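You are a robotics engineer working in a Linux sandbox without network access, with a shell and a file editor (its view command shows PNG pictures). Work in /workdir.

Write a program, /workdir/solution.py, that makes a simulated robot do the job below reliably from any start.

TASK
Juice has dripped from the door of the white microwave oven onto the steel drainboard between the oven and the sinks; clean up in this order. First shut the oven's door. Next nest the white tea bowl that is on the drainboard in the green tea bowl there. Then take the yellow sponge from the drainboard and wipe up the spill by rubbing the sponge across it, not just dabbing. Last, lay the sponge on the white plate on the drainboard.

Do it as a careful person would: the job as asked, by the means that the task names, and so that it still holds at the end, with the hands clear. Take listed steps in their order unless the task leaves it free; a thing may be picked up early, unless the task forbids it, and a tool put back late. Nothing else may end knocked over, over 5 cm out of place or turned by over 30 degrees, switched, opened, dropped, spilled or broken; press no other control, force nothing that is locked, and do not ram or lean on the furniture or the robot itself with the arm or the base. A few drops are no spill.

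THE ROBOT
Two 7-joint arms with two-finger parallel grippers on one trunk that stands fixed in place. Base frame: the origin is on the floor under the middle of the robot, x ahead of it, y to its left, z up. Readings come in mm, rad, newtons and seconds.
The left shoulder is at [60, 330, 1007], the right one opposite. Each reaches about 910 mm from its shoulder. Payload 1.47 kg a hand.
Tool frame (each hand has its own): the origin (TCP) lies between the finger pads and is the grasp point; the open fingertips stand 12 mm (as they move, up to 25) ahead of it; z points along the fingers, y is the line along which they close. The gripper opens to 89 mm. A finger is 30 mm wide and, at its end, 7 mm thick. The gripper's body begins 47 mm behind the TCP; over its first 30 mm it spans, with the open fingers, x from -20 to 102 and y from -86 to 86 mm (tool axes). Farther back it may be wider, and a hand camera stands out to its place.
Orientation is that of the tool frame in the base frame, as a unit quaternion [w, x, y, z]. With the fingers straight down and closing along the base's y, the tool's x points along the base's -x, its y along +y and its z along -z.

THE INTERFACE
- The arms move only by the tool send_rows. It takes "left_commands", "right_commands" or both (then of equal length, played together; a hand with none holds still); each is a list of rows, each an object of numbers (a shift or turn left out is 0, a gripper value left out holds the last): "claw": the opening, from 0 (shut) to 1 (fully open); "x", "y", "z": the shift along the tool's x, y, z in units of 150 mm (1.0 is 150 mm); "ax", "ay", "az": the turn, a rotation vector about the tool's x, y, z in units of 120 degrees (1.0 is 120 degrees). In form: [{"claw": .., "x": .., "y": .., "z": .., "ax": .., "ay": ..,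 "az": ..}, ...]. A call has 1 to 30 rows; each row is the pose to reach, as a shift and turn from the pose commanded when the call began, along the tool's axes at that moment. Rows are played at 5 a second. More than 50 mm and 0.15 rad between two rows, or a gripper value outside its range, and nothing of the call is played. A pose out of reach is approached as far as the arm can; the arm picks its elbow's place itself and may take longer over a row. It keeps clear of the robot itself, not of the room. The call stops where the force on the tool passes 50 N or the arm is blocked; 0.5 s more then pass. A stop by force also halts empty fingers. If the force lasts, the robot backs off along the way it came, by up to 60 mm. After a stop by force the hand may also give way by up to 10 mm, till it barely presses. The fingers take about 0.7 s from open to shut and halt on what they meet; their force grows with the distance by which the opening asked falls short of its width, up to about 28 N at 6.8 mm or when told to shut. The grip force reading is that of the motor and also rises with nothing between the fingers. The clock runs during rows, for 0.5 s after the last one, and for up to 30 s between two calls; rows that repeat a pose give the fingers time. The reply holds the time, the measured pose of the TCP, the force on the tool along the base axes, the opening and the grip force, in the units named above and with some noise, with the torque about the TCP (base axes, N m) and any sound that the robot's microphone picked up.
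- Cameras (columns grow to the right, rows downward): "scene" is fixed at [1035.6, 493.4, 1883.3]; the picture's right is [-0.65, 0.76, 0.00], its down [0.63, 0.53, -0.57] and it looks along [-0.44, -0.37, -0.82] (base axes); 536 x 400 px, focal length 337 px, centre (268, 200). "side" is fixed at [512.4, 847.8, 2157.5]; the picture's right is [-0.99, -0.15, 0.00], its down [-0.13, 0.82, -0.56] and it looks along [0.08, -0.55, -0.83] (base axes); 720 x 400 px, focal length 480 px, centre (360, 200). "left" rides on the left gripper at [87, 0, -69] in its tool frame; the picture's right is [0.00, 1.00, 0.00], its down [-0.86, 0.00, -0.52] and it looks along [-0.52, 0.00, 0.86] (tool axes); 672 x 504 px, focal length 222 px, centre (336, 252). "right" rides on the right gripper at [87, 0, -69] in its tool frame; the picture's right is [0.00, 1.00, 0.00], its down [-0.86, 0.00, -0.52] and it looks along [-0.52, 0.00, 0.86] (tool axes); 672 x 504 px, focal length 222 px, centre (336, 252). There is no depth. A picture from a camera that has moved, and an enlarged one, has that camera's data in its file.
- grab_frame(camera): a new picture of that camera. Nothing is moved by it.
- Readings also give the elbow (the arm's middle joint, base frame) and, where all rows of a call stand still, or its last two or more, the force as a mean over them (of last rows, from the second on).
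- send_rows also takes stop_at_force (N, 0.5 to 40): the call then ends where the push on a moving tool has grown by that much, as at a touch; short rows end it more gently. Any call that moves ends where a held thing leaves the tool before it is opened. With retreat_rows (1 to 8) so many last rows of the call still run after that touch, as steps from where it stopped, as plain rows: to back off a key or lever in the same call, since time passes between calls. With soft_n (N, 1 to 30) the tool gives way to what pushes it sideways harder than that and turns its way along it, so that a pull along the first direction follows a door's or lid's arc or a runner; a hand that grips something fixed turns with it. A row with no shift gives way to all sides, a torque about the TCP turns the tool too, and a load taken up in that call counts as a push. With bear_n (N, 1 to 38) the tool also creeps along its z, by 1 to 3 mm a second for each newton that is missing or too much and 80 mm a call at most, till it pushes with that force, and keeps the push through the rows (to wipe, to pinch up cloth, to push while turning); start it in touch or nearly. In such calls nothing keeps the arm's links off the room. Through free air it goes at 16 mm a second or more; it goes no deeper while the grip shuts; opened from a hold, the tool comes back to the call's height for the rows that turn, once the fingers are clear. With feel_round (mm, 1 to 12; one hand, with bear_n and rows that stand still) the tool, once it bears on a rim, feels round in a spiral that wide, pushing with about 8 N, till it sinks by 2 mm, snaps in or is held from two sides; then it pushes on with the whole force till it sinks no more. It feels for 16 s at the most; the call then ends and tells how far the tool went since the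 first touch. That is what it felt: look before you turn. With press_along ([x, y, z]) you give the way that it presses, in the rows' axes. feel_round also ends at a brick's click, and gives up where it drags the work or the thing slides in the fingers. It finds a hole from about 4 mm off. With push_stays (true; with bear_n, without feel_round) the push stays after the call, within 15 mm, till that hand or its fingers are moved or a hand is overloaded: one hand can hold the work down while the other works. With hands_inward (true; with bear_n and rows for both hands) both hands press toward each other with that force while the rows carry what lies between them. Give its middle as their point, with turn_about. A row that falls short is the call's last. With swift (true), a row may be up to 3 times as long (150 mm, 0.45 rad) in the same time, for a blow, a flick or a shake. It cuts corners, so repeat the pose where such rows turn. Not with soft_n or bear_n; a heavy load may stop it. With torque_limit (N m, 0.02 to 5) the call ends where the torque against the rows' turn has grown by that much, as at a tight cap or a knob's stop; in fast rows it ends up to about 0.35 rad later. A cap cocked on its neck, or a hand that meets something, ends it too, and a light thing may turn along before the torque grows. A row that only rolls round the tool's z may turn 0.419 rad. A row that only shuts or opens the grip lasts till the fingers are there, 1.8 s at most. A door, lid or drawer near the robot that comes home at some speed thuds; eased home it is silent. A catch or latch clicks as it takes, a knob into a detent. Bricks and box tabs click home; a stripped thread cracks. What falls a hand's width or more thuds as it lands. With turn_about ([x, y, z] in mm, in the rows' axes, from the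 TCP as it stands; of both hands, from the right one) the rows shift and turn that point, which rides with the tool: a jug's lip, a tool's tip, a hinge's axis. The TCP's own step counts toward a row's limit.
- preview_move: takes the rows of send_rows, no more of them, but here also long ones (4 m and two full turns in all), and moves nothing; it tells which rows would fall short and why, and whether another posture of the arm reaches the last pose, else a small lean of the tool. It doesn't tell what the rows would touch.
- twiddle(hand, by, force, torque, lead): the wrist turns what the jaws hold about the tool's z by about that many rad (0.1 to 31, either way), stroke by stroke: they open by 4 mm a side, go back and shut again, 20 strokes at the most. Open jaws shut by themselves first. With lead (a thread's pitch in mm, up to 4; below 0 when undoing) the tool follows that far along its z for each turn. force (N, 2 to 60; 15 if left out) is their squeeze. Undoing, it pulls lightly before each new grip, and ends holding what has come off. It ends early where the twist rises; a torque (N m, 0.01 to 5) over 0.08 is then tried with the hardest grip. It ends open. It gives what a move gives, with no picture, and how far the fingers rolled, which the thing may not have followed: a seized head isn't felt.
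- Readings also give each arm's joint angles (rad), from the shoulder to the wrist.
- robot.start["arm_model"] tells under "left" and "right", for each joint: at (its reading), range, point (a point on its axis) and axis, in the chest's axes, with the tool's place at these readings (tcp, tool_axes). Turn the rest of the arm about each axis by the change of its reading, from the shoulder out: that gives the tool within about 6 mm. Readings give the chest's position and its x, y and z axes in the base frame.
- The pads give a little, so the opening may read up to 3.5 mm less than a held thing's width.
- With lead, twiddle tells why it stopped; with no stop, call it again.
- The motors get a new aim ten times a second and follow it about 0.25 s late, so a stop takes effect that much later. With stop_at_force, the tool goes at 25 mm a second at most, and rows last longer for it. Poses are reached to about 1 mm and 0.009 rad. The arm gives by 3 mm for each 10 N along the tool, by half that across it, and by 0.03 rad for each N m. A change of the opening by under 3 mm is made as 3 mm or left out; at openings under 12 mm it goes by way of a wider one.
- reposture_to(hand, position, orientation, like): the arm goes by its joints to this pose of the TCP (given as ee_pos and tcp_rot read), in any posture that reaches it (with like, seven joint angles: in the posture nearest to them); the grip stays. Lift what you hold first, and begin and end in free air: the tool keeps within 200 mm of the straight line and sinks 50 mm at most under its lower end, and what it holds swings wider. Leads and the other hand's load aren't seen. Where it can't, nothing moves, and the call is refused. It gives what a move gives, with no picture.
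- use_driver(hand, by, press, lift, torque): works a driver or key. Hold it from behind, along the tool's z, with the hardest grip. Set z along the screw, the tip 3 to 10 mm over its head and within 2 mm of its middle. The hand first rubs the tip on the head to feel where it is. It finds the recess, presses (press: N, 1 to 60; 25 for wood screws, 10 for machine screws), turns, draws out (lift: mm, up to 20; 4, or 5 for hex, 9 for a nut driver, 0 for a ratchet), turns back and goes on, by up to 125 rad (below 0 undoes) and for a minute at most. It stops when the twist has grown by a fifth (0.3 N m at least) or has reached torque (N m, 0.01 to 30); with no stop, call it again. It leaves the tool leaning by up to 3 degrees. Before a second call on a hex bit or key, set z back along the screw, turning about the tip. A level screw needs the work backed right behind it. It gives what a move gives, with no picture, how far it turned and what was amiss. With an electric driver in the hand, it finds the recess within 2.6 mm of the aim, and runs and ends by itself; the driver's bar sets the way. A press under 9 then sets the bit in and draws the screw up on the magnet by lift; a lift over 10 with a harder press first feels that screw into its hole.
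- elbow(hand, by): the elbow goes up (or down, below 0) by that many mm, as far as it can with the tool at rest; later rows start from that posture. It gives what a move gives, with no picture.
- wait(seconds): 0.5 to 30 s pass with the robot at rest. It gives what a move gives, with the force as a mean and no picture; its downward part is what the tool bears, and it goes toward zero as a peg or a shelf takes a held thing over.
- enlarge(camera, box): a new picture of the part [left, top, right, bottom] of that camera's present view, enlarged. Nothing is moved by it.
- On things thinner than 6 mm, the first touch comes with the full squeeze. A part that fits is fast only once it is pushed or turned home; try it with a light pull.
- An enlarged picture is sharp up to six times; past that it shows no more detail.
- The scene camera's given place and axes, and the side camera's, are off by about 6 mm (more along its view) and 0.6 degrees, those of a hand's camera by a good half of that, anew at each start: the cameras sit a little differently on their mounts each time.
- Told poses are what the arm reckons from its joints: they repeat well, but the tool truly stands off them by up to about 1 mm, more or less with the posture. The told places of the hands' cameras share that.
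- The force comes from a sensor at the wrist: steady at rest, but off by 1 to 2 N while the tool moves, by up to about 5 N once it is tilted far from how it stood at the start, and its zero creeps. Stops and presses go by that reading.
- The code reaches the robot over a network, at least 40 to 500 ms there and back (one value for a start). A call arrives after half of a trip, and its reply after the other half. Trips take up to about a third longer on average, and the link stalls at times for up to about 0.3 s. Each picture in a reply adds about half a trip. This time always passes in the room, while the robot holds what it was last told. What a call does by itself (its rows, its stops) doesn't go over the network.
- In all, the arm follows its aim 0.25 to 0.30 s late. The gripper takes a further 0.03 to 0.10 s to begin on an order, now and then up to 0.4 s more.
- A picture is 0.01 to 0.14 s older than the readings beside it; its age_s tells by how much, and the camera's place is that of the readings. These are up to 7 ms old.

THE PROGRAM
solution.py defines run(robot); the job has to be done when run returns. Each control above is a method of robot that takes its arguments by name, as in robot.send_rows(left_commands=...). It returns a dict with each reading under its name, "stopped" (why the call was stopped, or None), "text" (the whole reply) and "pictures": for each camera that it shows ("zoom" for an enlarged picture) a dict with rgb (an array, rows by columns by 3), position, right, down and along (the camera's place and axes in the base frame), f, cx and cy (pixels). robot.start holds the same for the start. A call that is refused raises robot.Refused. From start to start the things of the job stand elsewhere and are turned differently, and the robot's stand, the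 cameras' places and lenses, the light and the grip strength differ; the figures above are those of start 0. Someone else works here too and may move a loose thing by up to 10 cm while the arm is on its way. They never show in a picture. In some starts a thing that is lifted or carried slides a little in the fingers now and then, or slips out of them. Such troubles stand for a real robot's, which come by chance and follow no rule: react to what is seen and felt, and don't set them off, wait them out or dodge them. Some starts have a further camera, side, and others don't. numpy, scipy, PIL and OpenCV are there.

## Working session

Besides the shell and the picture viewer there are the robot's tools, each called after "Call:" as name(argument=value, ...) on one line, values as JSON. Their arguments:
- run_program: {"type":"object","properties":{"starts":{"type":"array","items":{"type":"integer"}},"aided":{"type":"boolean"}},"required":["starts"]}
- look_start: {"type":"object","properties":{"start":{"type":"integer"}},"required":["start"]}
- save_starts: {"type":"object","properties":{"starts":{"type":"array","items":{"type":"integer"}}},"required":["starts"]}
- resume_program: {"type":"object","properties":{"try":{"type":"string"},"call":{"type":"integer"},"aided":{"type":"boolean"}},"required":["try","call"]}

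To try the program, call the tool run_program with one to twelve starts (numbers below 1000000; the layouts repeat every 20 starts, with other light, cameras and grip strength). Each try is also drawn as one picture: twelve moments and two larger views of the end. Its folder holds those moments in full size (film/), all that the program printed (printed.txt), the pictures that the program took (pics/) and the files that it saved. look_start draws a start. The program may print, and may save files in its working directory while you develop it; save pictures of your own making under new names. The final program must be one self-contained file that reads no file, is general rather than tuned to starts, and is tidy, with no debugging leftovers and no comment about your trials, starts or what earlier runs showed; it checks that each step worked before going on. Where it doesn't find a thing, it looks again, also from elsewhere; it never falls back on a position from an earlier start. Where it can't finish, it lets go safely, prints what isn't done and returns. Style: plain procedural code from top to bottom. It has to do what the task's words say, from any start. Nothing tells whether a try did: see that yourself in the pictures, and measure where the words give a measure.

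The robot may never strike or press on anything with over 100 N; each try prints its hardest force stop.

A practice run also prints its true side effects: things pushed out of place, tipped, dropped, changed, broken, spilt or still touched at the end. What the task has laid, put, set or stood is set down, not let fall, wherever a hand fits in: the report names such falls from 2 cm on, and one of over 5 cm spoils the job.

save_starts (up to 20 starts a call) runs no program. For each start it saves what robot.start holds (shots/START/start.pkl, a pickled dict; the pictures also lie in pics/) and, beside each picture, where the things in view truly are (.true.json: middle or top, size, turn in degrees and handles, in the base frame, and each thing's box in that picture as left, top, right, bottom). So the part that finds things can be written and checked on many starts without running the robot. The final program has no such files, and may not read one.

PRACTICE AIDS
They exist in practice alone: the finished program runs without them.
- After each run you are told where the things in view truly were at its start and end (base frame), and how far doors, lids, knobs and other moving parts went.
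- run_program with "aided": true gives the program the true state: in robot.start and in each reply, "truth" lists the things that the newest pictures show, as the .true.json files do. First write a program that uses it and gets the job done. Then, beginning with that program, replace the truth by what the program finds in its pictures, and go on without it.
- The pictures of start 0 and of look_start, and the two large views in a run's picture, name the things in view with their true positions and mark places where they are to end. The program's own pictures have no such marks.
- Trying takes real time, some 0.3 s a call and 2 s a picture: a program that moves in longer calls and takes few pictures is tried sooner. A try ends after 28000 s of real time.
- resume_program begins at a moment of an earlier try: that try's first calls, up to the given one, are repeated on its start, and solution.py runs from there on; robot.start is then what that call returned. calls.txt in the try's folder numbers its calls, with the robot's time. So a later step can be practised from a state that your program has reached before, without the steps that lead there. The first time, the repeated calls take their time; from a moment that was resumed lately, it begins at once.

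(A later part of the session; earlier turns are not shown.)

```bash
cd /workdir && ls && wc -l src/* && cat dev/build.py && cat src/1_head.py src/2_motion.py
```

```text
dev
pics
runs
shots
solution.py
src
start0
   85 src/1_head.py
  185 src/2_motion.py
  363 src/3_vision.py
   48 src/4_door.py
  110 src/5_survey.py
  163 src/6_nest.py
  239 src/7_sponge.py
   32 src/8_run.py
 1225 total
import sys,glob,re
final='final' in sys.argv
parts=[open(f).read().strip('\n') for f in sorted(glob.glob('src/[1-9]_*.py'))]
text='\n\n\n'.join(parts)+'\n'
if final:
    text=''.join(l for l in text.splitlines(True) if 'DBG' not in l)
else:
    text+=open('dev/dbg.py').read()
    for a in sys.argv[1:]: text+='\n'+open(a).read()
open('solution.py','w').write(text)
compile(text,'solution.py','exec'); print(len(text.splitlines()),'lines')
"""Shut the oven, nest the tea bowls, wipe up the juice and lay the sponge on the plate.

Lengths are in mm, angles in degrees and forces in N, all in the base frame.
The right hand shuts the door, the left hand does the rest. Things are found with the hand cameras.
"""
import cv2
import numpy as np
from scipy import ndimage, optimize
from scipy.spatial.transform import Rotation

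# Measures of the kitchen's things.
BOARD_Z = 850.0
OVEN_TOP_Z, OVEN_WIDTH, OVEN_DEPTH = 1072.0, 458.0, 320.0
DOOR_WIDTH, DOOR_THICKNESS = 343.0, 28.0
BOARD_FROM_HINGE = np.array([[-235.0, 45.0], [255.0, 668.0]])  # clear steel, short of the sink and the bottles
BOWL_RADIUS, BOWL_HEIGHT, BOWL_WALL_LEAN, NEST_STEP = 55.5, 53.0, 22.0, 12.0
RIM_Z = BOARD_Z + BOWL_HEIGHT
PLATE_RADIUS, PLATE_HEIGHT, PLATE_FLOOR = 97.0, 28.0, 11.0
SPONGE_SIZE = np.array([96.0, 61.0, 35.0])

# Measures of the robot.
FULL_GAP = 89.0
LEFT_SHOULDER = np.array([60.0, 330.0, 1007.0])
PARKED = {"left": np.array([420.0, 200.0, 1220.0]), "right": np.array([400.0, -450.0, 1220.0])}
ARM_SPAN = (215.0, 638.0)  # from the shoulder to the wrist
WRIST_BEHIND, WRIST_ASIDE = 247.0, 76.0  # from the TCP to the wrist

# Choices of the method.
TRAVEL_Z = 985.0  # at this height the empty hand passes over everything on the drainboard
CARRY_RISE = 16.0
RIM_GRIP_DEPTH, RIM_GRIP_GAP = 16.0, 32.0
SQUEEZE_GAP = 40.0
PRESS_GAP, PRESS_TILT = 40.0, 48.0
NIB_ABOVE_FLOOR = 11.0  # of the fingertips' lower corners in a grip on the sponge
SURVEY_VIEWS = (((450, -80, 1100, 0, 55), (530, 90, 1180, 0, 38)),  # pairs of x, y from the board's middle, z, heading, tilt
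                ((520, -150, 1190, 10, 38), (630, 20, 1150, 0, 30)),
                ((470, 170, 1120, -15, 52), (590, -60, 1230, 0, 35)))

UP = np.array([0.0, 0.0, 1.0])


class Unfinished(Exception):
    """A step cannot be completed."""


# ---------------------------------------------------------------- geometry

def towards(heading):
    """The level unit vector with this heading."""
    angle = np.radians(heading)
    return np.stack([np.cos(angle), np.sin(angle), np.zeros_like(angle)], -1)


def heading_of(vector):
    return float(np.degrees(np.arctan2(vector[1], vector[0])))


def spot(place, z):
    return np.array([place[0], place[1], z], float)


def apart(a, b):
    """The level distance between two places."""
    return np.linalg.norm(np.asarray(a)[..., :2] - np.asarray(b)[..., :2], axis=-1)


def spin(angle):
    return Rotation.from_euler("z", angle, degrees=True).as_matrix()


def aim(heading, tilt, roll=0.0):
    """Tool axes for fingers tilted from straight down toward a heading; without roll the camera is on top."""
    tilted = Rotation.from_euler("ZY", [heading, -tilt], degrees=True).as_matrix()
    return tilted @ np.diag([1.0, -1.0, -1.0]) @ spin(roll)


def fingertip(gap):
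    """How far the fingertips stand ahead of the TCP; they swing on 55 mm links."""
    return float(np.sqrt(55.0 ** 2 - (gap / 2 - 9.0) ** 2)) - 30.0


def lattice(*axes):
    return np.stack(np.meshgrid(*axes, indexing="ij"), -1).reshape(-1, len(axes)).astype(float)



# ---------------------------------------------------------------- moving

readings = {}
camera_offsets = {}


def note(reply):
    """Keep a reply's readings. Gives the reason if the call was stopped."""
    readings.update(reply)
    dbg_truth(reply)  # DBG
    return reply["stopped"]


def pose(hand):
    w, x, y, z = readings[hand + "_tcp_rot"]
    return np.array(readings[hand + "_ee_pos"], float), Rotation.from_quat([x, y, z, w]).as_matrix()


def force(hand):
    return np.array(readings[hand + "_contact_force"], float)


def row(shift, turn=(0, 0, 0), gap=None):
    """A row for a shift (mm) and a turn (rad) along the tool's axes."""
    values = [*np.divide(shift, 150), *np.divide(turn, np.radians(120))]
    command = dict(zip(("x", "y", "z", "ax", "ay", "az"), map(float, values)))
    return command if gap is None else dict(command, claw=float(gap / FULL_GAP))


def send(robot, hand, rows, **options):
    return note(robot.send_rows(**{hand + "_commands": rows}, **options))


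def between(start, end, step, turn, least=1):
    """Poses along the straight way from one pose to another, at most a step (mm) and a turn apart."""
    shift, twist = end[0] - start[0], Rotation.from_matrix(start[1].T @ end[1]).as_rotvec()
    count = int(max(np.linalg.norm(shift) / step, np.degrees(np.linalg.norm(twist)) / turn)) + least
    return [(start[0] + shift * part, start[1] @ Rotation.from_rotvec(twist * part).as_matrix())
            for part in np.arange(1, count + 1) / count]


def move(robot, hand, *targets, step=42.0, turn=7.5, gap=None, **options):
    """Take the tool along straight lines through these poses. Gives the reason if it was stopped."""
    targets = list(targets)
    while targets:
        position, axes = last = pose(hand)
        poses = []
        while targets and len(poses) < 20:
            way = between(last, targets[0], step, turn)
            poses += way
            if len(poses) <= 20:
                last = targets.pop(0)
        rows = [row(axes.T @ (p - position), Rotation.from_matrix(axes.T @ a).as_rotvec(), gap) for p, a in poses[:20]]
        stopped = send(robot, hand, rows, **options)
        if stopped:
            print("DBG stopped", stopped, pose(hand)[0], force(hand))
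            return stopped
        if np.linalg.norm(pose(hand)[0] - poses[:20][-1][0]) > 25:
            print("DBG short", pose(hand)[0], poses[:20][-1][0])
            return "out of reach"
    return None


def go(robot, hand, *targets, **options):
    """A move through free air, which has to arrive."""
    stopped = move(robot, hand, *targets, **options)
    if stopped:
        raise Unfinished(f"the {hand} hand was stopped on its way ({stopped})")


def set_gap(robot, gap):
    send(robot, "left", [row((0, 0, 0), gap=gap)] * 3)


def shifted(target, shift):
    return target[0] + shift, target[1]


def backed(target, distance):
    """The pose drawn back along the fingers."""
    return shifted(target, -distance * target[1][:, 2])


def look(robot, hand="left"):
    picture = robot.grab_frame(camera=hand)["pictures"][hand]
    offset = pose(hand)[1] @ camera_offsets.get(hand, np.zeros(3))
    return prepare(dict(picture, position=picture["position"] + offset), pose(hand), readings[hand + "_finger_gap"])


def calibrate(robot, hand):
    """Open the fingers and measure on them how the hand's camera sits; against another background if need be."""
    for rise in (0, 40, 40):
        go(robot, hand, *[shifted(pose(hand), rise * UP)] * 3, gap=FULL_GAP)
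        offset = camera_offset(look(robot, hand), *pose(hand))
        if offset is not None:
            camera_offsets[hand] = offset
            return


def park(robot, hand, roll=0.0):
    """Raise the empty hand clear of the counter, and roll it the way that the wrist has room for."""
    position, axes = pose(hand)
    sense = np.sign(robot.start["arm_model"][hand]["axis"][6][2])
    wrist = np.degrees(readings[hand + "_joint angles"][6])
    heading = heading_of(axes[:, 1]) + 90
    twist = min(-roll - heading + np.arange(-720, 721, 360), key=lambda angle: abs(wrist + sense * angle))
    way = [(spot(position, max(position[2], 1150 if position[0] < 560 else 1000)), axes)]
    if abs(twist) > 100:
        way += [(PARKED[hand], aim(heading + twist * part, 0)) for part in (0.33, 0.67)]
    go(robot, hand, *way, (PARKED[hand], aim(0, 20, roll)), gap=FULL_GAP if roll else 0)


def travel(robot, target, gap):
    """Take the empty left hand to a pose, over everything on the drainboard."""
    position, axes = pose("left")
    if apart(position, target[0]) < 25 and abs(position[2] - target[0][2]) < 25:
        go(robot, "left", target, gap=gap)
    else:
        go(robot, "left", (spot(position, max(position[2], TRAVEL_Z)), axes),
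           (spot(target[0], max(target[0][2], TRAVEL_Z)), target[1]), target, gap=gap)


# ---------------------------------------------------------------- room to move

def reach_to_spare(target):
    """How much farther the left arm could stretch or fold at this pose."""
    position, axes = target
    to_flange = position - WRIST_BEHIND * axes[..., 2] - LEFT_SHOULDER
    along = (to_flange * axes[..., 2]).sum(-1)
    across = np.sqrt(np.maximum((to_flange ** 2).sum(-1) - along ** 2, 0))
    span = np.hypot(along, across - WRIST_ASIDE)
    return np.minimum(ARM_SPAN[1] - span, span - ARM_SPAN[0])


def hand_shape(gap):
    """Points on the outside of the gripper, in the tool frame."""
    half, tip = gap / 2, fingertip(gap)
    ring = 46 * towards(np.arange(0, 360, 45.0))
    return np.vstack([lattice([-15, 15], [-half - 7, half + 7], [tip, tip - 20]),
                      lattice([-15, 15], [-half - 22, half + 22], [tip - 40]),
                      lattice([-20, 20], np.linspace(-1, 1, 7) * (half + 42), [-47, -77]),
                      lattice([60, 102], [-30, 30], [-47, -90]),
                      *(ring - back * UP for back in (80, 130, 180))])


def points_at(target, shape):
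    """Where points of the tool frame are at this pose, or at each of many."""
    return target[0][..., None, :] + shape @ np.swapaxes(target[1], -1, -2)


def clearance(kitchen, points, besides=()):
    """How far these points keep off the oven, the bottles' ledge and the things, besides the named ones."""
    x, y, z = np.moveaxis(points, -1, 0)
    hinge = kitchen["oven"]
    gaps = [np.max([hinge[0] - x, y - hinge[1], z - OVEN_TOP_Z], axis=0), board_bounds(hinge)[1][0] - x]
    posts = [(rim, BOWL_RADIUS, rim[2]) for rim in kitchen["others"]]
    for name, radius in (("white", BOWL_RADIUS), ("green", BOWL_RADIUS), ("plate", PLATE_RADIUS)):
        if kitchen.get(name) is not None and name not in besides:
            posts.append((kitchen[name], radius, kitchen[name][2]))
    if kitchen.get("sponge") is not None and "sponge" not in besides:
        centre, axes = kitchen["sponge"]
        posts += [(centre + along * axes[:, 0], 40.0, 2 * centre[2] - BOARD_Z) for along in (-22, 22)]
    gaps += [np.maximum(apart(points, place) - radius, z - top) for place, radius, top in posts]
    return np.min(gaps, axis=(0, -1))


def carry(robot, kitchen, shape, target):
    """Take a load to a pose without raising it more than needed: straight, round the things or else over them."""
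    start = pose("left")
    low, high = board_bounds(kitchen["oven"]) + [[50], [-50]]
    straight = between(start, target, 1e6, 1e6, least=2)[0]
    corners = np.vstack([straight[0], lattice(np.arange(low[0], high[0], 30), np.arange(low[1], high[1], 30), [0])])
    corners[:, 2] = max(start[0][2], target[0][2])
    detours = apart(corners, start[0]) + apart(corners, target[0]) - apart(start[0], target[0])
    ends = [(end[0], clearance(kitchen, points_at(end, shape)) - 2) for end in (start, target)]
    for rise in range(0, 130, 15):
        for corner in corners[np.argsort(detours)[:(detours < 220).sum()]]:
            way = [shifted(stop, rise * UP) for stop in (start, (corner, straight[1]), target)]
            poses = tuple(map(np.array, zip(*between(way[0], way[1], 20, 10), *between(way[1], way[2], 20, 10))))
            needed = np.minimum(*(room + 0.15 * apart(poses[0], place) for place, room in ends)).clip(max=18)
            if (clearance(kitchen, points_at(poses, shape)) >= needed).all() and reach_to_spare(poses).min() > -15:
                print("DBG carry", rise, np.round(corner), np.round(target[0]))
                return move(robot, "left", *way, target, step=25)
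    return "no clear way"
```

```bash
cd /workdir && cat src/3_vision.py src/4_door.py
```

```text
# ---------------------------------------------------------------- pictures

def project(picture, points):
    """Pixels and depths of points."""
    offset = points - picture["position"]
    depth = offset @ picture["along"]
    flat = np.stack([offset @ picture["right"], offset @ picture["down"]], -1) / np.maximum(depth, 1.0)[..., None]
    return picture["f"] * flat + [picture["cx"], picture["cy"]], depth


def unproject(picture, pixels, z):
    """Where the rays through these pixels meet the height z."""
    flat = (np.asarray(pixels, float) - [picture["cx"], picture["cy"]]) / picture["f"]
    rays = picture["along"] + flat[..., :1] * picture["right"] + flat[..., 1:] * picture["down"]
    return picture["position"] + rays * (z - picture["position"][2]) / np.minimum(rays[..., 2:], -1e-3)


def sample(image, pixels):
    """The image's values at these pixels; zero outside it."""
    column, row = np.floor(pixels[..., 0]).astype(int), np.floor(pixels[..., 1]).astype(int)
    inside = (column >= 0) & (column < image.shape[1]) & (row >= 0) & (row < image.shape[0])
    values = image[row * inside, column * inside]
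    return values * inside.reshape(inside.shape + (1,) * (image.ndim - 2))


def hide(picture, points):
    """Leave out of the picture what a convex solid with these corners covers."""
    pixels, depth = project(picture, points)
    if (depth > 5).all():
        cv2.fillConvexPoly(picture["free"], cv2.convexHull(np.round(pixels).astype(np.int32)), 0)


def prepare(picture, pose, gap):
    """Add to a hand camera's picture its colours, its edges and the part that the gripper leaves free."""
    rgb = cv2.GaussianBlur(np.asarray(picture["rgb"], np.float32) / 255, (0, 0), 0.9)
    light = rgb.mean(-1)
    middling = (light > 0.15) & (light < 0.85)
    rgb = np.clip(rgb / np.median(rgb[middling] / light[middling, None], axis=0), 0, 1)  # without the colour cast
    lab = cv2.cvtColor(rgb, cv2.COLOR_RGB2Lab)
    detail = lab - 0.7 * cv2.GaussianBlur(lab, (0, 0), 5)
    slope = np.stack([cv2.Sobel(detail, cv2.CV_32F, 1, 0), cv2.Sobel(detail, cv2.CV_32F, 0, 1)], -1) / 8
    channel = np.linalg.norm(slope, axis=-1).argmax(-1)
    slope = np.take_along_axis(slope, channel[..., None, None], 2)[:, :, 0]
    picture = dict(picture, rgb=rgb, lab=lab, slope=slope, free=np.zeros(lab.shape[:2], np.uint8))
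    picture["free"][2:-2, 2:-2] = 1

    position, axes = pose
    half, tip = gap / 2, fingertip(gap)
    finger = lattice([-19, 19], [half - 4, half + 12], [tip + 4, tip - 40])
    root = lattice([-19, 19], [half - 4, half + 22], [tip - 28, tip - 60])
    links = np.vstack([lattice([-19, 19], [half - 4, half + 20], [tip - 48]), lattice([-19, 19], [0, 88], [-72])])
    for part in (finger, root, links):
        for side in (1, -1):
            hide(picture, position + (part * [1, side, 1]) @ axes.T)
    picture["free"][int(picture["cy"] + 0.77 * picture["f"]):] = 0

    steps = (slope * 40).astype(np.int16)
    edges = cv2.Canny(steps[..., 0].copy(), steps[..., 1].copy(), 36, 80, L2gradient=True) > 0
    way = np.degrees(np.arctan2(slope[..., 1], slope[..., 0]))
    picture["edge_distance"] = np.stack([
        ndimage.distance_transform_edt(~(edges & (np.abs((way - 22.5 * k + 90) % 180 - 90) < 22)))
        for k in range(8)], -1).astype(np.float32)
    return picture


def outline_in(picture, points, tangents):
    """An outline's pixels, its normals in the picture, the size of a pixel there and what of it is in view."""
    pixels, depth = project(picture, points)
    step = project(picture, points + tangents)[0] - pixels
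    normals = step[..., ::-1] * [-1, 1] / (np.linalg.norm(step, axis=-1, keepdims=True) + 1e-9)
    return pixels, normals, depth / picture["f"], (sample(picture["free"], pixels) > 0) & (depth > 20)


def edge_match(pictures, points, tangents, slack, in_view=0.4):
    """How well outlines lie on the pictures' edges, from 0 to 1, with slack in mm."""
    hits, seen = 0.0, 0.0
    for picture in pictures:
        pixels, normals, scale, visible = outline_in(picture, points, tangents)
        way = np.round(np.degrees(np.arctan2(normals[..., 1], normals[..., 0])) / 22.5).astype(int) % 8
        column, row = (pixels[..., 0] * visible).astype(int), (pixels[..., 1] * visible).astype(int)
        miss = picture["edge_distance"][row, column, way] / np.maximum(slack / np.maximum(scale, 0.01), 2.5)
        hits += (np.clip(1 - miss ** 2, 0, 1) * visible).sum(-1)
        seen += visible.sum(-1)
    return hits / np.maximum(seen, in_view * points.shape[-2])


def best_shifts(pictures, outline, shifts, slack):
    """The edge match of an outline at each of many shifts."""
    points, tangents = outline
    return np.concatenate([edge_match(pictures, shifts[k:k + 2000, None] + points, tangents, slack)
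                           for k in range(0, len(shifts), 2000)])


def nearest_edges(picture, outline, reach):
    """For the points of an outline, the strongest edge within reach (mm) across it."""
    pixels, normals, scale, visible = outline_in(picture, *outline)
    steps = np.linspace(-1, 1, 25)
    offsets = np.maximum(reach / np.maximum(scale, 0.01), 2.5)[:, None] * steps
    probes = pixels[:, None] + offsets[..., None] * normals[:, None]
    where = [probes[..., 1] - 0.5, probes[..., 0] - 0.5]
    slope = np.stack([ndimage.map_coordinates(picture["slope"][..., k], where, order=1) for k in (0, 1)], -1)
    across = np.abs((slope * normals[:, None]).sum(-1))
    across *= (across > 0.85 * np.linalg.norm(slope, axis=-1)) * (1 - 0.5 * steps ** 2)
    best = np.arange(len(pixels)), across.argmax(1)
    found = visible & (across[best] > 0.7) & (np.abs(steps[best[1]]) < 1)
    close = np.exp(-0.5 * (offsets[best] / np.maximum(1.2 / np.maximum(scale, 0.01), 1.0)) ** 2)
    return {"picture": picture, "found": found, "pixels": probes[best][found], "normals": normals[found],
            "hits": (close * found).sum(), "seen": visible.sum()}


def fit_outline(pictures, shape, guess, spread, reaches=(7, 4, 2.5)):
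    """Pull the outline shape(values) onto the nearby edges. Gives the values and a quality from 0 to 1."""
    guess = np.array(guess, float)
    values = guess
    for reach in reaches:
        targets = [nearest_edges(picture, shape(values), reach) for picture in pictures]

        def misses(trial):
            points = shape(trial)[0]
            gaps = [((project(t["picture"], points[t["found"]])[0] - t["pixels"]) * t["normals"]).sum(-1)
                    for t in targets]
            return np.concatenate(gaps + [(trial - guess) / spread])

        values = optimize.least_squares(misses, values, loss="soft_l1", f_scale=0.7, x_scale=spread).x
    outline = shape(values)
    targets = [nearest_edges(picture, outline, 3.5) for picture in pictures]
    return values, sum(t["hits"] for t in targets) / max(sum(t["seen"] for t in targets), 0.4 * len(outline[0]))


def line_outline(lines, spacing):
    """Points along straight lines, with their tangents."""
    points, tangents = [], []
    for start, end in np.array(lines, float):
        length = np.linalg.norm(end - start)
        count = max(2, round(length / spacing))
        points += [start + (end - start) * (k + 0.5) / count for k in range(count)]
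        tangents += [(end - start) / length] * count
    return np.array(points), np.array(tangents)


def finger_outline(shift):
    """The edges of the fully open fingers as the hand camera sees them, in the tool frame."""
    half, tip = FULL_GAP / 2, fingertip(FULL_GAP)
    lines = [((-15, half, tip - 3), (-15, half, tip - 33)), ((-12, half, tip), (12, half, tip)),
             ((15, half + 1, tip), (15, half + 6, tip)), ((15, half + 7, tip - 2), (15, half + 7.5, tip - 13))]
    points, tangents = line_outline(np.vstack([lines, np.multiply(lines, [1, -1, 1])]), 1.5)
    return points + shift, tangents


def camera_offset(picture, position, axes):
    """How far a hand camera sits off its told place, in the tool frame, from a picture of the open fingers."""
    pictures = [dict(picture, position=(picture["position"] - position) @ axes, free=np.ones_like(picture["free"]),
                     **{key: picture[key] @ axes for key in ("right", "down", "along")})]
    shifts = lattice(*[np.arange(-15, 15.1, 1.5)] * 3)
    match = best_shifts(pictures, finger_outline(0), shifts, 1.8)
    fits = [fit_outline(pictures, finger_outline, shifts[k], [5, 5, 5], (1.5, 1)) for k in np.argsort(-match)[:5]]
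    shift, quality = max(fits, key=lambda fit: fit[1])
    print("DBG camera", np.round(-shift, 1), round(quality, 2), round(match.max(), 2))
    return -shift if quality > 0.7 else None


# ---------------------------------------------------------------- finding the oven

def top_outline(lines):
    return line_outline([(spot(start, OVEN_TOP_Z), spot(end, OVEN_TOP_Z)) for start, end in lines], 12)


OVEN_BODY = top_outline([((32, 2), (OVEN_DEPTH, 2)), ((0, -OVEN_WIDTH), (OVEN_DEPTH, -OVEN_WIDTH)),
                         ((32, 0), (32, -OVEN_WIDTH)), ((0, -DOOR_WIDTH - 3), (0, -OVEN_WIDTH))])
OVEN_DOOR = top_outline([((0, 0), (0, -DOOR_WIDTH)), ((DOOR_THICKNESS, 0), (DOOR_THICKNESS, -DOOR_WIDTH)),
                         ((0, -DOOR_WIDTH), (DOOR_THICKNESS, -DOOR_WIDTH)), ((0, 0), (DOOR_THICKNESS, 0))])


def placed(outline, place, yaw):
    return outline[0] @ spin(yaw).T + spot(place, 0), outline[1] @ spin(yaw).T


def oven_outline(oven):
    """The top edges of an oven given as hinge x, hinge y, yaw, the door's opening and the top's rise."""
    body, door = placed(OVEN_BODY, oven, oven[2]), placed(OVEN_DOOR, oven, oven[2] - oven[3])
    return np.vstack([body[0], door[0]]) + oven[4] * UP, np.vstack([body[1], door[1]])


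def find_oven(picture):
    """The oven as a plain white top with the right edges, and the door along its own edges; else None."""
    plain_white = (picture["lab"][..., 0] > 45) & (np.hypot(picture["lab"][..., 1], picture["lab"][..., 2]) < 25)
    plain_white = plain_white & (picture["edge_distance"].min(-1) > 2) & (picture["free"] > 0)
    top = lattice(np.linspace(55, 190, 4), np.linspace(-30, 30 - OVEN_WIDTH, 8), [OVEN_TOP_Z])
    places = lattice(np.arange(540, 900, 7), np.arange(-600, 300, 7), [0])
    guesses = []
    for yaw in np.arange(-15, 16, 2.5):
        shifts = places[sample(plain_white, project(picture, places[:, None] + top @ spin(yaw).T)[0]).mean(1) > 0.6]
        if len(shifts):
            match = best_shifts([picture], placed(OVEN_BODY, (0, 0), yaw), shifts, 9.0)
            guesses += [(match[k], *shifts[k, :2], yaw) for k in np.argsort(-match)[:4]]
    fits = []
    for _, *body in sorted(guesses, reverse=True)[:8]:
        body = fit_outline([picture], lambda v: placed(OVEN_BODY, v, v[2]), body, [20, 20, 5])[0]
        opening = max(np.arange(0, 100, 0.5),
                      key=lambda a: edge_match([picture], *placed(OVEN_DOOR, body, body[2] - a), 6.0))
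        oven, quality = fit_outline([picture], oven_outline, [*body, opening, 0], [20, 20, 5, 5, 4])
        door = [part[len(OVEN_BODY[0]):] for part in oven_outline(oven)]
        if quality > 0.5 and edge_match([picture], *door, 4.0, in_view=0.8) > 0.4:
            fits.append((quality, oven))
    print("DBG oven", [(np.round(f[1], 1), round(f[0], 2)) for f in sorted(fits, key=lambda fit: -fit[0])[:1]])
    return max(fits, key=lambda fit: fit[0])[1] if fits else None


def board_bounds(oven):
    """The lowest and highest x and y of the clear part of the drainboard."""
    return oven[:2] + BOARD_FROM_HINGE


# ---------------------------------------------------------------- finding bowls and the plate

def rim_axes(rim):
    """The axes of a rim given as x, y, z and, if it leans, its turns about x and y."""
    return Rotation.from_rotvec([*rim[3:], 0], degrees=True).as_matrix() if len(rim) > 3 else np.eye(3)


def rim_outline(rim, radius, count=72):
    angles, axes = np.linspace(0, 360, count, endpoint=False), rim_axes(rim)
    return np.asarray(rim[:3]) + radius * towards(angles) @ axes.T, towards(angles + 90) @ axes.T


def fit_rim(pictures, guess, radius, spread, reaches=(7, 4, 2.5)):
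    return fit_outline(pictures, lambda rim: rim_outline(rim, radius), guess, spread, reaches)


def find_rims(pictures, radius, heights, bounds, least_quality=0.55):
    """The level rims of this radius within the bounds, at about one of the heights, the clearest first."""
    shifts = lattice(np.arange(bounds[0][0], bounds[1][0], 5), np.arange(bounds[0][1], bounds[1][1], 5), heights)
    match = best_shifts(pictures, rim_outline((0, 0, 0), radius, 32), shifts, 7.0)
    fits = []
    while match.max() > 0.55 and len(fits) < 18:
        guess = shifts[match.argmax()]
        match[np.linalg.norm(shifts - guess, axis=1) < 11] = 0
        match[(apart(shifts, guess) < 25) & (shifts[:, 2] == guess[2])] = 0
        fits.append(fit_rim(pictures, guess, radius, [20, 20, 8 if len(pictures) > 1 else 0.3]))
    rims = []
    for rim, quality in sorted(fits, key=lambda fit: -fit[1]):
        if quality > least_quality and all(apart(rim, other) > radius for other in rims):
            print("DBG rim", radius, np.round(rim, 1), round(quality, 2))
            rims.append(rim)
    return rims


def hide_bowl(picture, rim):
    axes, ways = rim_axes(rim), towards(np.arange(0, 360, 15.0))
    rings = [(radius + 4) * ways - drop * UP for radius, drop in ((BOWL_RADIUS, -2), (46, 25), (28, BOWL_HEIGHT))]
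    hide(picture, rim[:3] + np.vstack(rings) @ axes.T)


def greenness(pictures, rim):
    """How green the outer wall under a rim is, about 0 for a white one; None if too little of it is in view."""
    ways = towards(np.arange(0, 360, 5.0))
    shape = np.vstack([radius * ways - drop * UP for radius, drop in ((52, 11), (50, 16), (48, 21), (45, 26))])
    normals = np.tile(0.88 * ways - 0.47 * UP, (4, 1))
    colours = []
    for picture in pictures:
        wall = fit_rim([picture], rim[:3], BOWL_RADIUS, [4, 4, 4])[0] + shape
        view = picture["position"] - wall
        pixels, depth = project(picture, wall)
        facing = (normals * view).sum(-1) > 0.2 * np.linalg.norm(view, axis=-1)
        colours.append(sample(picture["rgb"], pixels[facing & (depth > 20) & (sample(picture["free"], pixels) > 0)]))
    colours = np.vstack(colours)
    if len(colours) < 25:
        return None
    red, green, blue = (colours / (colours.mean(1, keepdims=True) + 0.02)).T
    return float(np.percentile(green - np.maximum(red, blue), 75))


# ---------------------------------------------------------------- finding the sponge and the spill

def sponge_corners(centre, axes, margin=0.0):
    """The corners of the sponge's bevelled block."""
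    half, signs = SPONGE_SIZE / 2 + margin, lattice([-1, 1], [-1, 1], [-1, 1])
    return centre + np.vstack([signs * (half - bevel) for bevel in 3.0 * (1 - np.eye(3))]) @ axes.T


def yellow_of(picture):
    red, green, blue = np.moveaxis(picture["rgb"], -1, 0)
    return (green - blue > 0.4 * green) & (green > 0.22) & (np.abs(red - green) < 0.5 * (green - blue))


def sponge_outline(picture, bounds):
    """The largest yellow patch over the board: its middle, and how far it reaches in the directions not cut off."""
    yellow = ndimage.binary_opening(yellow_of(picture) & (picture["free"] > 0), iterations=2)
    labels, count = ndimage.label(yellow)
    best_area, best = 1500.0, None
    for label in range(1, count + 1):
        pixels = np.argwhere(labels == label)[:, ::-1] + 0.5
        middle = unproject(picture, pixels.mean(0), BOARD_Z + 25)
        area = len(pixels) * (project(picture, middle)[1] / picture["f"]) ** 2
        if area > best_area and (middle[:2] > bounds[0] - 20).all() and (middle[:2] < bounds[1] + 20).all():
            best_area, best = area, (middle, pixels)
    if best is None:
        return None
    middle, pixels = best
    ways = towards(np.arange(0, 360, 10.0))[:, :2]
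    reach = pixels @ ways.T
    whole = sample(ndimage.binary_erosion(picture["free"], iterations=4), pixels[reach.argmax(0)])
    return {"picture": picture, "middle": middle, "ways": ways[whole], "reach": reach.max(0)[whole] + 0.3}


def find_sponge(pictures, bounds, floor_at):
    """The sponge's centre and axes (length, width, thickness): lying flat if that fits, else any way. Or None."""
    views = [view for view in (sponge_outline(picture, bounds) for picture in pictures) if view]
    views = [view for view in views if len(view["ways"]) >= 22]
    if not views:
        return None
    middle = np.mean([view["middle"] for view in views], axis=0)
    floor = floor_at(middle)

    def axes_of(values):
        return Rotation.from_euler("ZYX", values[3:], degrees=True).as_matrix()

    def misses(values):
        corners, gaps = sponge_corners(values[:3], axes_of(values)), []
        for view in views:
            pixels, depth = project(view["picture"], corners)
            gaps.append(((pixels @ view["ways"].T).max(0) - view["reach"]) * depth.mean() / view["picture"]["f"])
        return np.concatenate(gaps)

    def best_fit(rolls, slack):
        spread, fits = np.array([100, 100, slack, 100, slack, slack]), []
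        for yaw, roll in lattice(np.arange(0, 180, 30), rolls):
            guess = np.array([*middle[:2], floor + SPONGE_SIZE[1 if roll == 90 else 2] / 2, yaw, 0, roll])
            fit = optimize.least_squares(lambda v: np.concatenate([misses(v), (v - guess) / spread]), guess, max_nfev=25)
            fits.append((float(np.sqrt(np.mean(misses(fit.x) ** 2))), fit.x))
        return min(fits, key=lambda fit: fit[0])

    error, values = best_fit([0], 0.05)
    print("DBG sponge", np.round(values, 1), round(error, 2), [len(view["ways"]) for view in views])
    if error > 3.0 and len(views) > 1:
        free_error, free_values = best_fit([-40, 0, 40, 90], 5.0)
        print("DBG sponge free", np.round(free_values, 1), round(free_error, 2))
        if free_error < 0.7 * error:
            error, values = free_error, free_values
    return (values[:3], axes_of(values)) if error < 4.5 else None


def juice_in(picture, places):
    """For places on the board: whether each shows juice, and whether it is in view and free of glare."""
    pixels, depth = project(picture, places)
    red, green, blue = np.moveaxis(sample(picture["rgb"], pixels), -1, 0)
    visible = (sample(picture["free"], pixels) > 0) & (depth > 20)
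    warmth = (red - blue) / (red + 0.05)
    orange = (red - green > 0.25 * (red - blue)) & (red - green < 0.8 * (red - blue))
    return visible & orange & (warmth > np.where(red > 0.85, 0.1, 0.2)), visible & (blue < 0.9)


def cells(bounds):
    """A grid of places on the board, 2 mm apart."""
    xs, ys = (np.arange(low, high, 2.0) for low, high in zip(*bounds))
    return lattice(xs, ys, [BOARD_Z]).reshape(len(xs), len(ys), 3)


def find_spill(picture, bounds):
    """The patches of juice within the bounds, each as an array of places."""
    places = cells(bounds)
    labels, count = ndimage.label(juice_in(picture, places)[0])
    return [places[labels == label] for label in range(1, count + 1) if (labels == label).sum() >= 3]
# ---------------------------------------------------------------- step 1: the door

def locate_oven(robot):
    for place, tilt in (((500, -330, 1250), 38), ((480, -200, 1290), 38), ((480, -470, 1290), 38), ((420, -330, 1330), 45)):
        go(robot, "right", (np.array(place, float), aim(0, tilt)))
        oven = find_oven(look(robot, "right"))
        if oven is not None:
            return oven
    raise Unfinished("the oven was not found")


def door_push(oven, opening, short=0.0):
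    """The pose with the fingertips on the door's upper band, between the handle and the hinge."""
    facing, axes = oven[2] - opening, aim(oven[2] - opening / 2, 50)
    touch = spot(oven, OVEN_TOP_Z - 20) + 282 * towards(facing - 90) - short * towards(facing)
    return touch - axes @ [15, 0, fingertip(0)], axes


def press_home(robot, inward, rest):
    """Push the door in small steps till its catch has clicked and it stands firm. Tells whether it clicked."""
    clicked, push = False, 0.0
    for _ in range(32):
        step = pose("right")[1].T @ inward * (1.0 if clicked or push > 22 else 2.0)
        stopped = send(robot, "right", [row(step)] * 3)
        push = (rest - force("right")) @ inward
        clicked = clicked or "click" in readings["text"]
        print("DBG door", pose("right")[0], round(push, 1), clicked, [t["now"] for t in readings.get("truth", []) if "door" in t["name"]])
        if stopped or push > (14 if clicked else 41):
            break
    return clicked


def shut_door(robot, kitchen):
    park(robot, "right")
    oven = kitchen["oven"] = locate_oven(robot)
    for _ in range(3):
        ready = door_push(oven, max(oven[3], 4), short=28)
        go(robot, "right", backed(ready, 70), ready, step=25)
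        rest = force("right")
        arc = [door_push(oven, opening) for opening in (*np.arange(oven[3], 5, -5), 4)]
        move(robot, "right", *arc, step=10, stop_at_force=12)
        clicked = press_home(robot, towards(oven[2]), rest)
        go(robot, "right", backed(pose("right"), 80), step=25)
        oven = locate_oven(robot)
        if oven[3] < (2.0 if clicked else 0.9):
            park(robot, "right")
            return
    raise Unfinished("the door does not stay shut")
```

```bash
cd /workdir && cat src/5_survey.py src/6_nest.py
```

```text
# ---------------------------------------------------------------- looking over the drainboard

def look_low(robot, kitchen):
    """A picture with the camera under the fingers, low enough to show the bowls' outer colours."""
    y = board_bounds(kitchen["oven"])[:, 1].mean() - 110
    park(robot, "left", roll=180)
    above = np.array([400, y, 1120]), aim(0, 20, 180)
    go(robot, "left", above, (np.array([430, y, 1050]), aim(0, 42, 180)))
    picture = look(robot)
    go(robot, "left", above)
    park(robot, "left")
    return picture


def sort_bowls(kitchen, rims, pictures):
    """Tell the green bowl and the single white one from the other bowls, and whether the two are nested."""
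    last = kitchen["bare green"]
    levels = [(rim[2] - (RIM_Z if last is None else last[2])) / NEST_STEP for rim in rims]
    shades = [greenness(pictures, rim) or 0.0 for rim in rims]
    print("DBG shades", np.round(shades, 2).tolist(), np.round(levels, 2).tolist())
    if last is None:
        greens = [k for k in range(len(rims)) if shades[k] > 0.05 and levels[k] < 1]
    else:
        greens = [k for k, rim in enumerate(rims) if apart(rim, last) < (105 if levels[k] < 1.5 else 30)]
    green = max(greens, key=lambda k: shades[k], default=None)
    kitchen["nested"] = last is not None and green is not None and levels[green] > 0.5
    whites = [k for k in range(len(rims)) if k != green and levels[k] < 1 and shades[k] < 0.05]
    white = whites[0] if whites and not kitchen["nested"] else None
    kitchen["green"], kitchen["white"] = (None if k is None else rims[k] for k in (green, white))
    kitchen["others"] = [rim for k, rim in enumerate(rims) if k not in (green, white)]
    if green is not None:
        kitchen["bare green"] = rims[green] if last is None else spot(rims[green], last[2])


def hide_bowls(picture, kitchen):
    for rim in (kitchen["white"], kitchen["green"], *kitchen["others"]):
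        if rim is not None:
            hide_bowl(picture, rim)


def hide_sponge(picture):
    """Leave out the sponge, and its reflection in the steel."""
    yellow = ndimage.binary_opening(yellow_of(picture), iterations=2)
    picture["free"][ndimage.binary_dilation(yellow, iterations=7)] = 0


def floor_at(kitchen, place):
    on_plate = kitchen["plate"] is not None and apart(place, kitchen["plate"]) < 45
    return BOARD_Z + (PLATE_FLOOR if on_plate else 0)


def see_juice(kitchen, pictures):
    """Keep where the spill is or was, and what is left of it. Tells which of those places were in view."""
    for picture in pictures:
        hide_bowls(picture, kitchen)
        hide_sponge(picture)
        if kitchen["plate"] is not None:
            hide(picture, rim_outline(kitchen["plate"], PLATE_RADIUS + 6)[0])
    bounds = board_bounds(kitchen["oven"])
    if kitchen["spill"] is None:
        patches = [patch for picture in pictures for patch in find_spill(picture, bounds) if len(patch) > 150]
        if not patches:
            return 0.0
        patch = max(patches, key=len)
        kitchen["spill"] = np.clip([patch.min(0)[:2] - 25, patch.max(0)[:2] + 25], *bounds)
    places = cells(kitchen["spill"]).reshape(-1, 3)
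    kitchen["juice"] = np.vstack([places[:0], *(patch for picture in pictures for patch in find_spill(picture, kitchen["spill"]))])
    seen = np.any([juice_in(picture, places)[1] for picture in pictures], axis=0).mean()
    print("DBG juice", len(kitchen["juice"]), round(seen, 2), kitchen["spill"].tolist())
    return seen


def survey(robot, kitchen, *wanted):
    """Find the things with the empty left hand, from further viewpoints while a wanted one is missing."""
    bounds = board_bounds(kitchen["oven"])
    middle = bounds[:, 1].mean()
    low = [look_low(robot, kitchen)] if kitchen["bare green"] is None else []
    for pair in SURVEY_VIEWS:
        pictures = []
        for x, aside, z, heading, tilt in pair:
            travel(robot, (np.array([x, middle + aside, z]), aim(heading, tilt)), gap=0)
            pictures.append(look(robot))
        plates = find_rims(pictures, PLATE_RADIUS, [BOARD_Z + PLATE_HEIGHT], bounds)
        kitchen["plate"] = next((rim for rim in plates if abs(rim[2] - BOARD_Z - PLATE_HEIGHT) < 12), None)
        rims = find_rims(pictures, BOWL_RADIUS, RIM_Z + NEST_STEP * np.arange(3), bounds + [[-20], [20]], 0.66)
        sort_bowls(kitchen, [rim for rim in rims if rim[2] > RIM_Z - 8], low + pictures)
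        for picture in pictures:
            hide_bowls(picture, kitchen)
        kitchen["sponge"] = find_sponge(pictures, bounds, lambda place: floor_at(kitchen, place))
        see_juice(kitchen, pictures)
        missing = [name for name in wanted if kitchen[name] is None]
        print("DBG survey", missing, kitchen["nested"])
        if not missing:
            return
    raise Unfinished("not found: " + ", ".join(missing))


def see_rim(picture, kitchen, name):
    """Find a bowl or the plate anew within a hand's breadth of its last place. Gives how far it moved, or None."""
    radius, height = (PLATE_RADIUS, BOARD_Z + PLATE_HEIGHT) if name == "plate" else (BOWL_RADIUS, RIM_Z)
    last = kitchen[name]
    taken = kitchen["others"] + [kitchen[other] for other in ("white", "green", "plate") if other != name]
    for reach, least_quality in ((12, 0.55), (125, 0.65)):
        rims = find_rims([picture], radius, [height], last[:2] + [[-reach], [reach]], least_quality)
        rims = [rim for rim in rims if all(other is None or apart(rim, other) > 70 for other in taken)]
        if rims:
            kitchen[name] = spot(rims[0], height)
            return apart(rims[0], last)
    print("DBG not seen", name)
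    return None
# ---------------------------------------------------------------- step 2: the bowls

def rim_grip(rim, heading, roll):
    """The pose that pinches a bowl's near wall, with the camera at the side."""
    axes = aim(heading, BOWL_WALL_LEAN, roll)
    return rim - (BOWL_RADIUS - 1.5) * towards(heading) + (RIM_GRIP_DEPTH - fingertip(0)) * axes[:, 2], axes


def best_rim_grip(kitchen, rim, rolls, besides):
    """The heading and roll with the most room and reach for a grip on a rim at this place."""
    def merit(choice):
        target = rim_grip(rim, *choice)
        room = clearance(kitchen, points_at(target, hand_shape(RIM_GRIP_GAP)), besides)
        return min(room, 25) + min(reach_to_spare(target), 15) - 0.1 * abs(choice[0] - radial) + 0.02 * choice[1]

    radial = heading_of(rim - LEFT_SHOULDER)
    return max(lattice(radial + np.arange(-60, 61, 10), rolls), key=merit)


def holds_bowl():
    return 1.2 < readings["left_finger_gap"] < 12.0


def take_bowl(robot, kitchen, rolls):
    """Pinch the white bowl's wall and lift it a little. Gives the hand's roll, or None if it is not held."""
    for _ in range(4):
        kitchen["white"] = spot(kitchen["white"], RIM_Z)
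        heading, roll = best_rim_grip(kitchen, kitchen["white"], rolls, ("white",))
        travel(robot, backed(rim_grip(kitchen["white"], heading, roll), 70), RIM_GRIP_GAP)
        first = see_rim(look(robot), kitchen, "white")
        if first is not None and first > 15:
            continue
        go(robot, "left", backed(rim_grip(kitchen["white"], heading, roll), RIM_GRIP_DEPTH + 12), step=15)
        moved = see_rim(look(robot), kitchen, "white")
        if moved is None:
            return None
        if moved < 8:
            grip = rim_grip(kitchen["white"], heading, roll)
            if move(robot, "left", backed(grip, RIM_GRIP_DEPTH + 6), grip, step=6, stop_at_force=4):
                return None
            set_gap(robot, 0)
            if holds_bowl():
                move(robot, "left", shifted(grip, (CARRY_RISE + 3) * UP), step=8)
            kitchen["white"] = None
            return roll if holds_bowl() else None
    return None


def held_rim(picture):
    """The held bowl's rim: its middle and its axis in the tool frame, or None if it is not seen."""
    position, axes = pose("left")
    nominal = rim_grip(np.zeros(3), 0, 90 * np.sign(-axes[2, 1]))
    middle, upright = -nominal[0] @ nominal[1], UP @ nominal[1]
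    pads, fits = (fingertip(0) - 8) * UP, []
    for swing, slide in lattice([0, -12, 12], [0, 7]):
        turn = Rotation.from_euler("y", swing, degrees=True)
        place = position + axes @ (pads + turn.apply(middle - pads) + slide * UP)
        lean = np.degrees(np.cross(UP, axes @ turn.apply(upright))[:2])
        fits.append(fit_rim([picture], [*place, *lean], BOWL_RADIUS, [5, 5, 5, 5, 5]))
    rim, quality = max(fits, key=lambda fit: fit[1])
    print("DBG held", np.round(rim, 1), round(quality, 2), "off", axes.T @ (rim[:3] - position) - middle, readings["left_finger_gap"])
    if quality < 0.55 or not holds_bowl():
        return None
    hide_bowl(picture, rim)
    return (rim[:3] - position) @ axes, rim_axes(rim)[:, 2] @ axes


def rim_pose(held, place, heading, roll):
    """The pose that has the held rim level at this place."""
    axes = aim(heading, BOWL_WALL_LEAN, roll)
    axes = Rotation.from_rotvec(np.cross(axes @ held[1], UP)).as_matrix() @ axes
    return place - axes @ held[0], axes


def bowl_shape(held):
    """Points on the outside of the gripper and the held bowl, in the tool frame."""
    across = np.cross(held[1], [1, 0, 0])
    ring = towards(np.arange(0, 360, 30.0)) @ np.array([np.cross(across, held[1]), across, held[1]])
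    profile = ((BOWL_RADIUS, 0), (46, 25), (24, BOWL_HEIGHT))
    return np.vstack([hand_shape(0), *(held[0] + radius * ring - drop * held[1] for radius, drop in profile)])


def beside_green(kitchen, held, roll):
    """A pose with the held bowl over clear steel next to the green one, which the camera sees past it."""
    here, shape = points_at(pose("left"), held[0][None])[0], bowl_shape(held)
    radial, choices = heading_of(kitchen["green"] - LEFT_SHOULDER), []
    low, high = board_bounds(kitchen["oven"]) + [[40], [-40]]
    for bearing, turn in lattice(np.arange(-90, 91, 10), np.arange(-45, 46, 15)):
        place = spot(kitchen["green"] - 142 * towards(radial + bearing), RIM_Z + CARRY_RISE)
        target = rim_pose(held, place, radial + turn, roll)
        hidden = max(0, abs((bearing - turn) * np.sign(roll) + 15) - 40)
        off_board = np.abs(place[:2] - np.clip(place[:2], low, high)).max()
        merit = min(clearance(kitchen, points_at(target, shape), ("plate",)), 22) + min(reach_to_spare(target), 10)
        on_plate = 0 if kitchen["plate"] is None else max(0, PLATE_RADIUS + 65 - apart(place, kitchen["plate"]))
        choices.append((merit - hidden - off_board - on_plate - 0.04 * apart(place, here) - 0.05 * abs(turn), target))
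    return max(choices, key=lambda choice: choice[0])[1]


def set_bowl_in(robot, kitchen, roll):
    """Bring the held bowl over the green one and lower it in; if that is not seen, stand it on the board again."""
    held = held_rim(look(robot))
    for _ in range(4):
        if held is None:
            break
        beside = beside_green(kitchen, held, roll)
        if carry(robot, kitchen, bowl_shape(held), beside):
            break
        picture = look(robot)
        held = held_rim(picture)
        moved = see_rim(picture, kitchen, "green")
        if held is None or moved is None:
            break
        if moved > 20:
            continue
        heading = best_rim_grip(kitchen, kitchen["green"] + 30 * UP, [roll], ("green",))[0]
        over = rim_pose(held, kitchen["green"] + (BOWL_HEIGHT + 11) * UP, heading, roll)
        raised = spot(beside[0], over[0][2]), beside[1]
        move(robot, "left", raised, over, step=25)
        if not holds_bowl():
            return
        picture = look(robot)
        held = held_rim(picture) or held
        moved = see_rim(picture, kitchen, "green")
        if moved is not None and moved < 20:
            inside = rim_pose(held, kitchen["green"] + NEST_STEP * UP, heading, roll)
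            lowest = points_at(inside, lattice([-15, 15], [-9, 9], [fingertip(0)]))[:, 2].min()
            inside = shifted(inside, max(RIM_Z + 1.5 - lowest, 0) * UP)
            move(robot, "left", (spot(inside[0], over[0][2]), inside[1]), inside, step=5, stop_at_force=2.5)
            print("DBG inside", pose("left")[0], inside[0], force("left"))
            return
        move(robot, "left", raised, step=25)
    if holds_bowl():
        lower(robot, RIM_Z)


def lower(robot, z):
    """Lower what the left hand holds till it stands, with the TCP going down to this height at most."""
    position, axes = pose("left")
    move(robot, "left", (spot(position, z), axes), step=4, stop_at_force=2.5)


def release_bowl(robot):
    """Open the fingers a little and draw them out along the wall."""
    set_gap(robot, max(17, readings["left_finger_gap"]))
    go(robot, "left", backed(pose("left"), 24), step=6)
    go(robot, "left", backed(pose("left"), 45), step=20)


def nest_bowls(robot, kitchen):
    survey(robot, kitchen, "white", "green")
    for rolls in ((90, -90), (90, -90), (-90,), (90,), (90, -90), (-90,)):
        roll = take_bowl(robot, kitchen, rolls)
        if roll is not None:
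            set_bowl_in(robot, kitchen, roll)
            kitchen["bare green"] = spot(kitchen["green"], kitchen["bare green"][2])
        release_bowl(robot)
        print("DBG true", [(t["centre"], t["tilt"]) for t in readings.get("truth", []) if t["name"] == "tea bowl" and t["centre"][0] < 950])
        survey(robot, kitchen, "green")
        if kitchen["nested"]:
            return
        if kitchen["white"] is None:
            survey(robot, kitchen, "white", "green")
    raise Unfinished("the white bowl could not be set in the green one")
```

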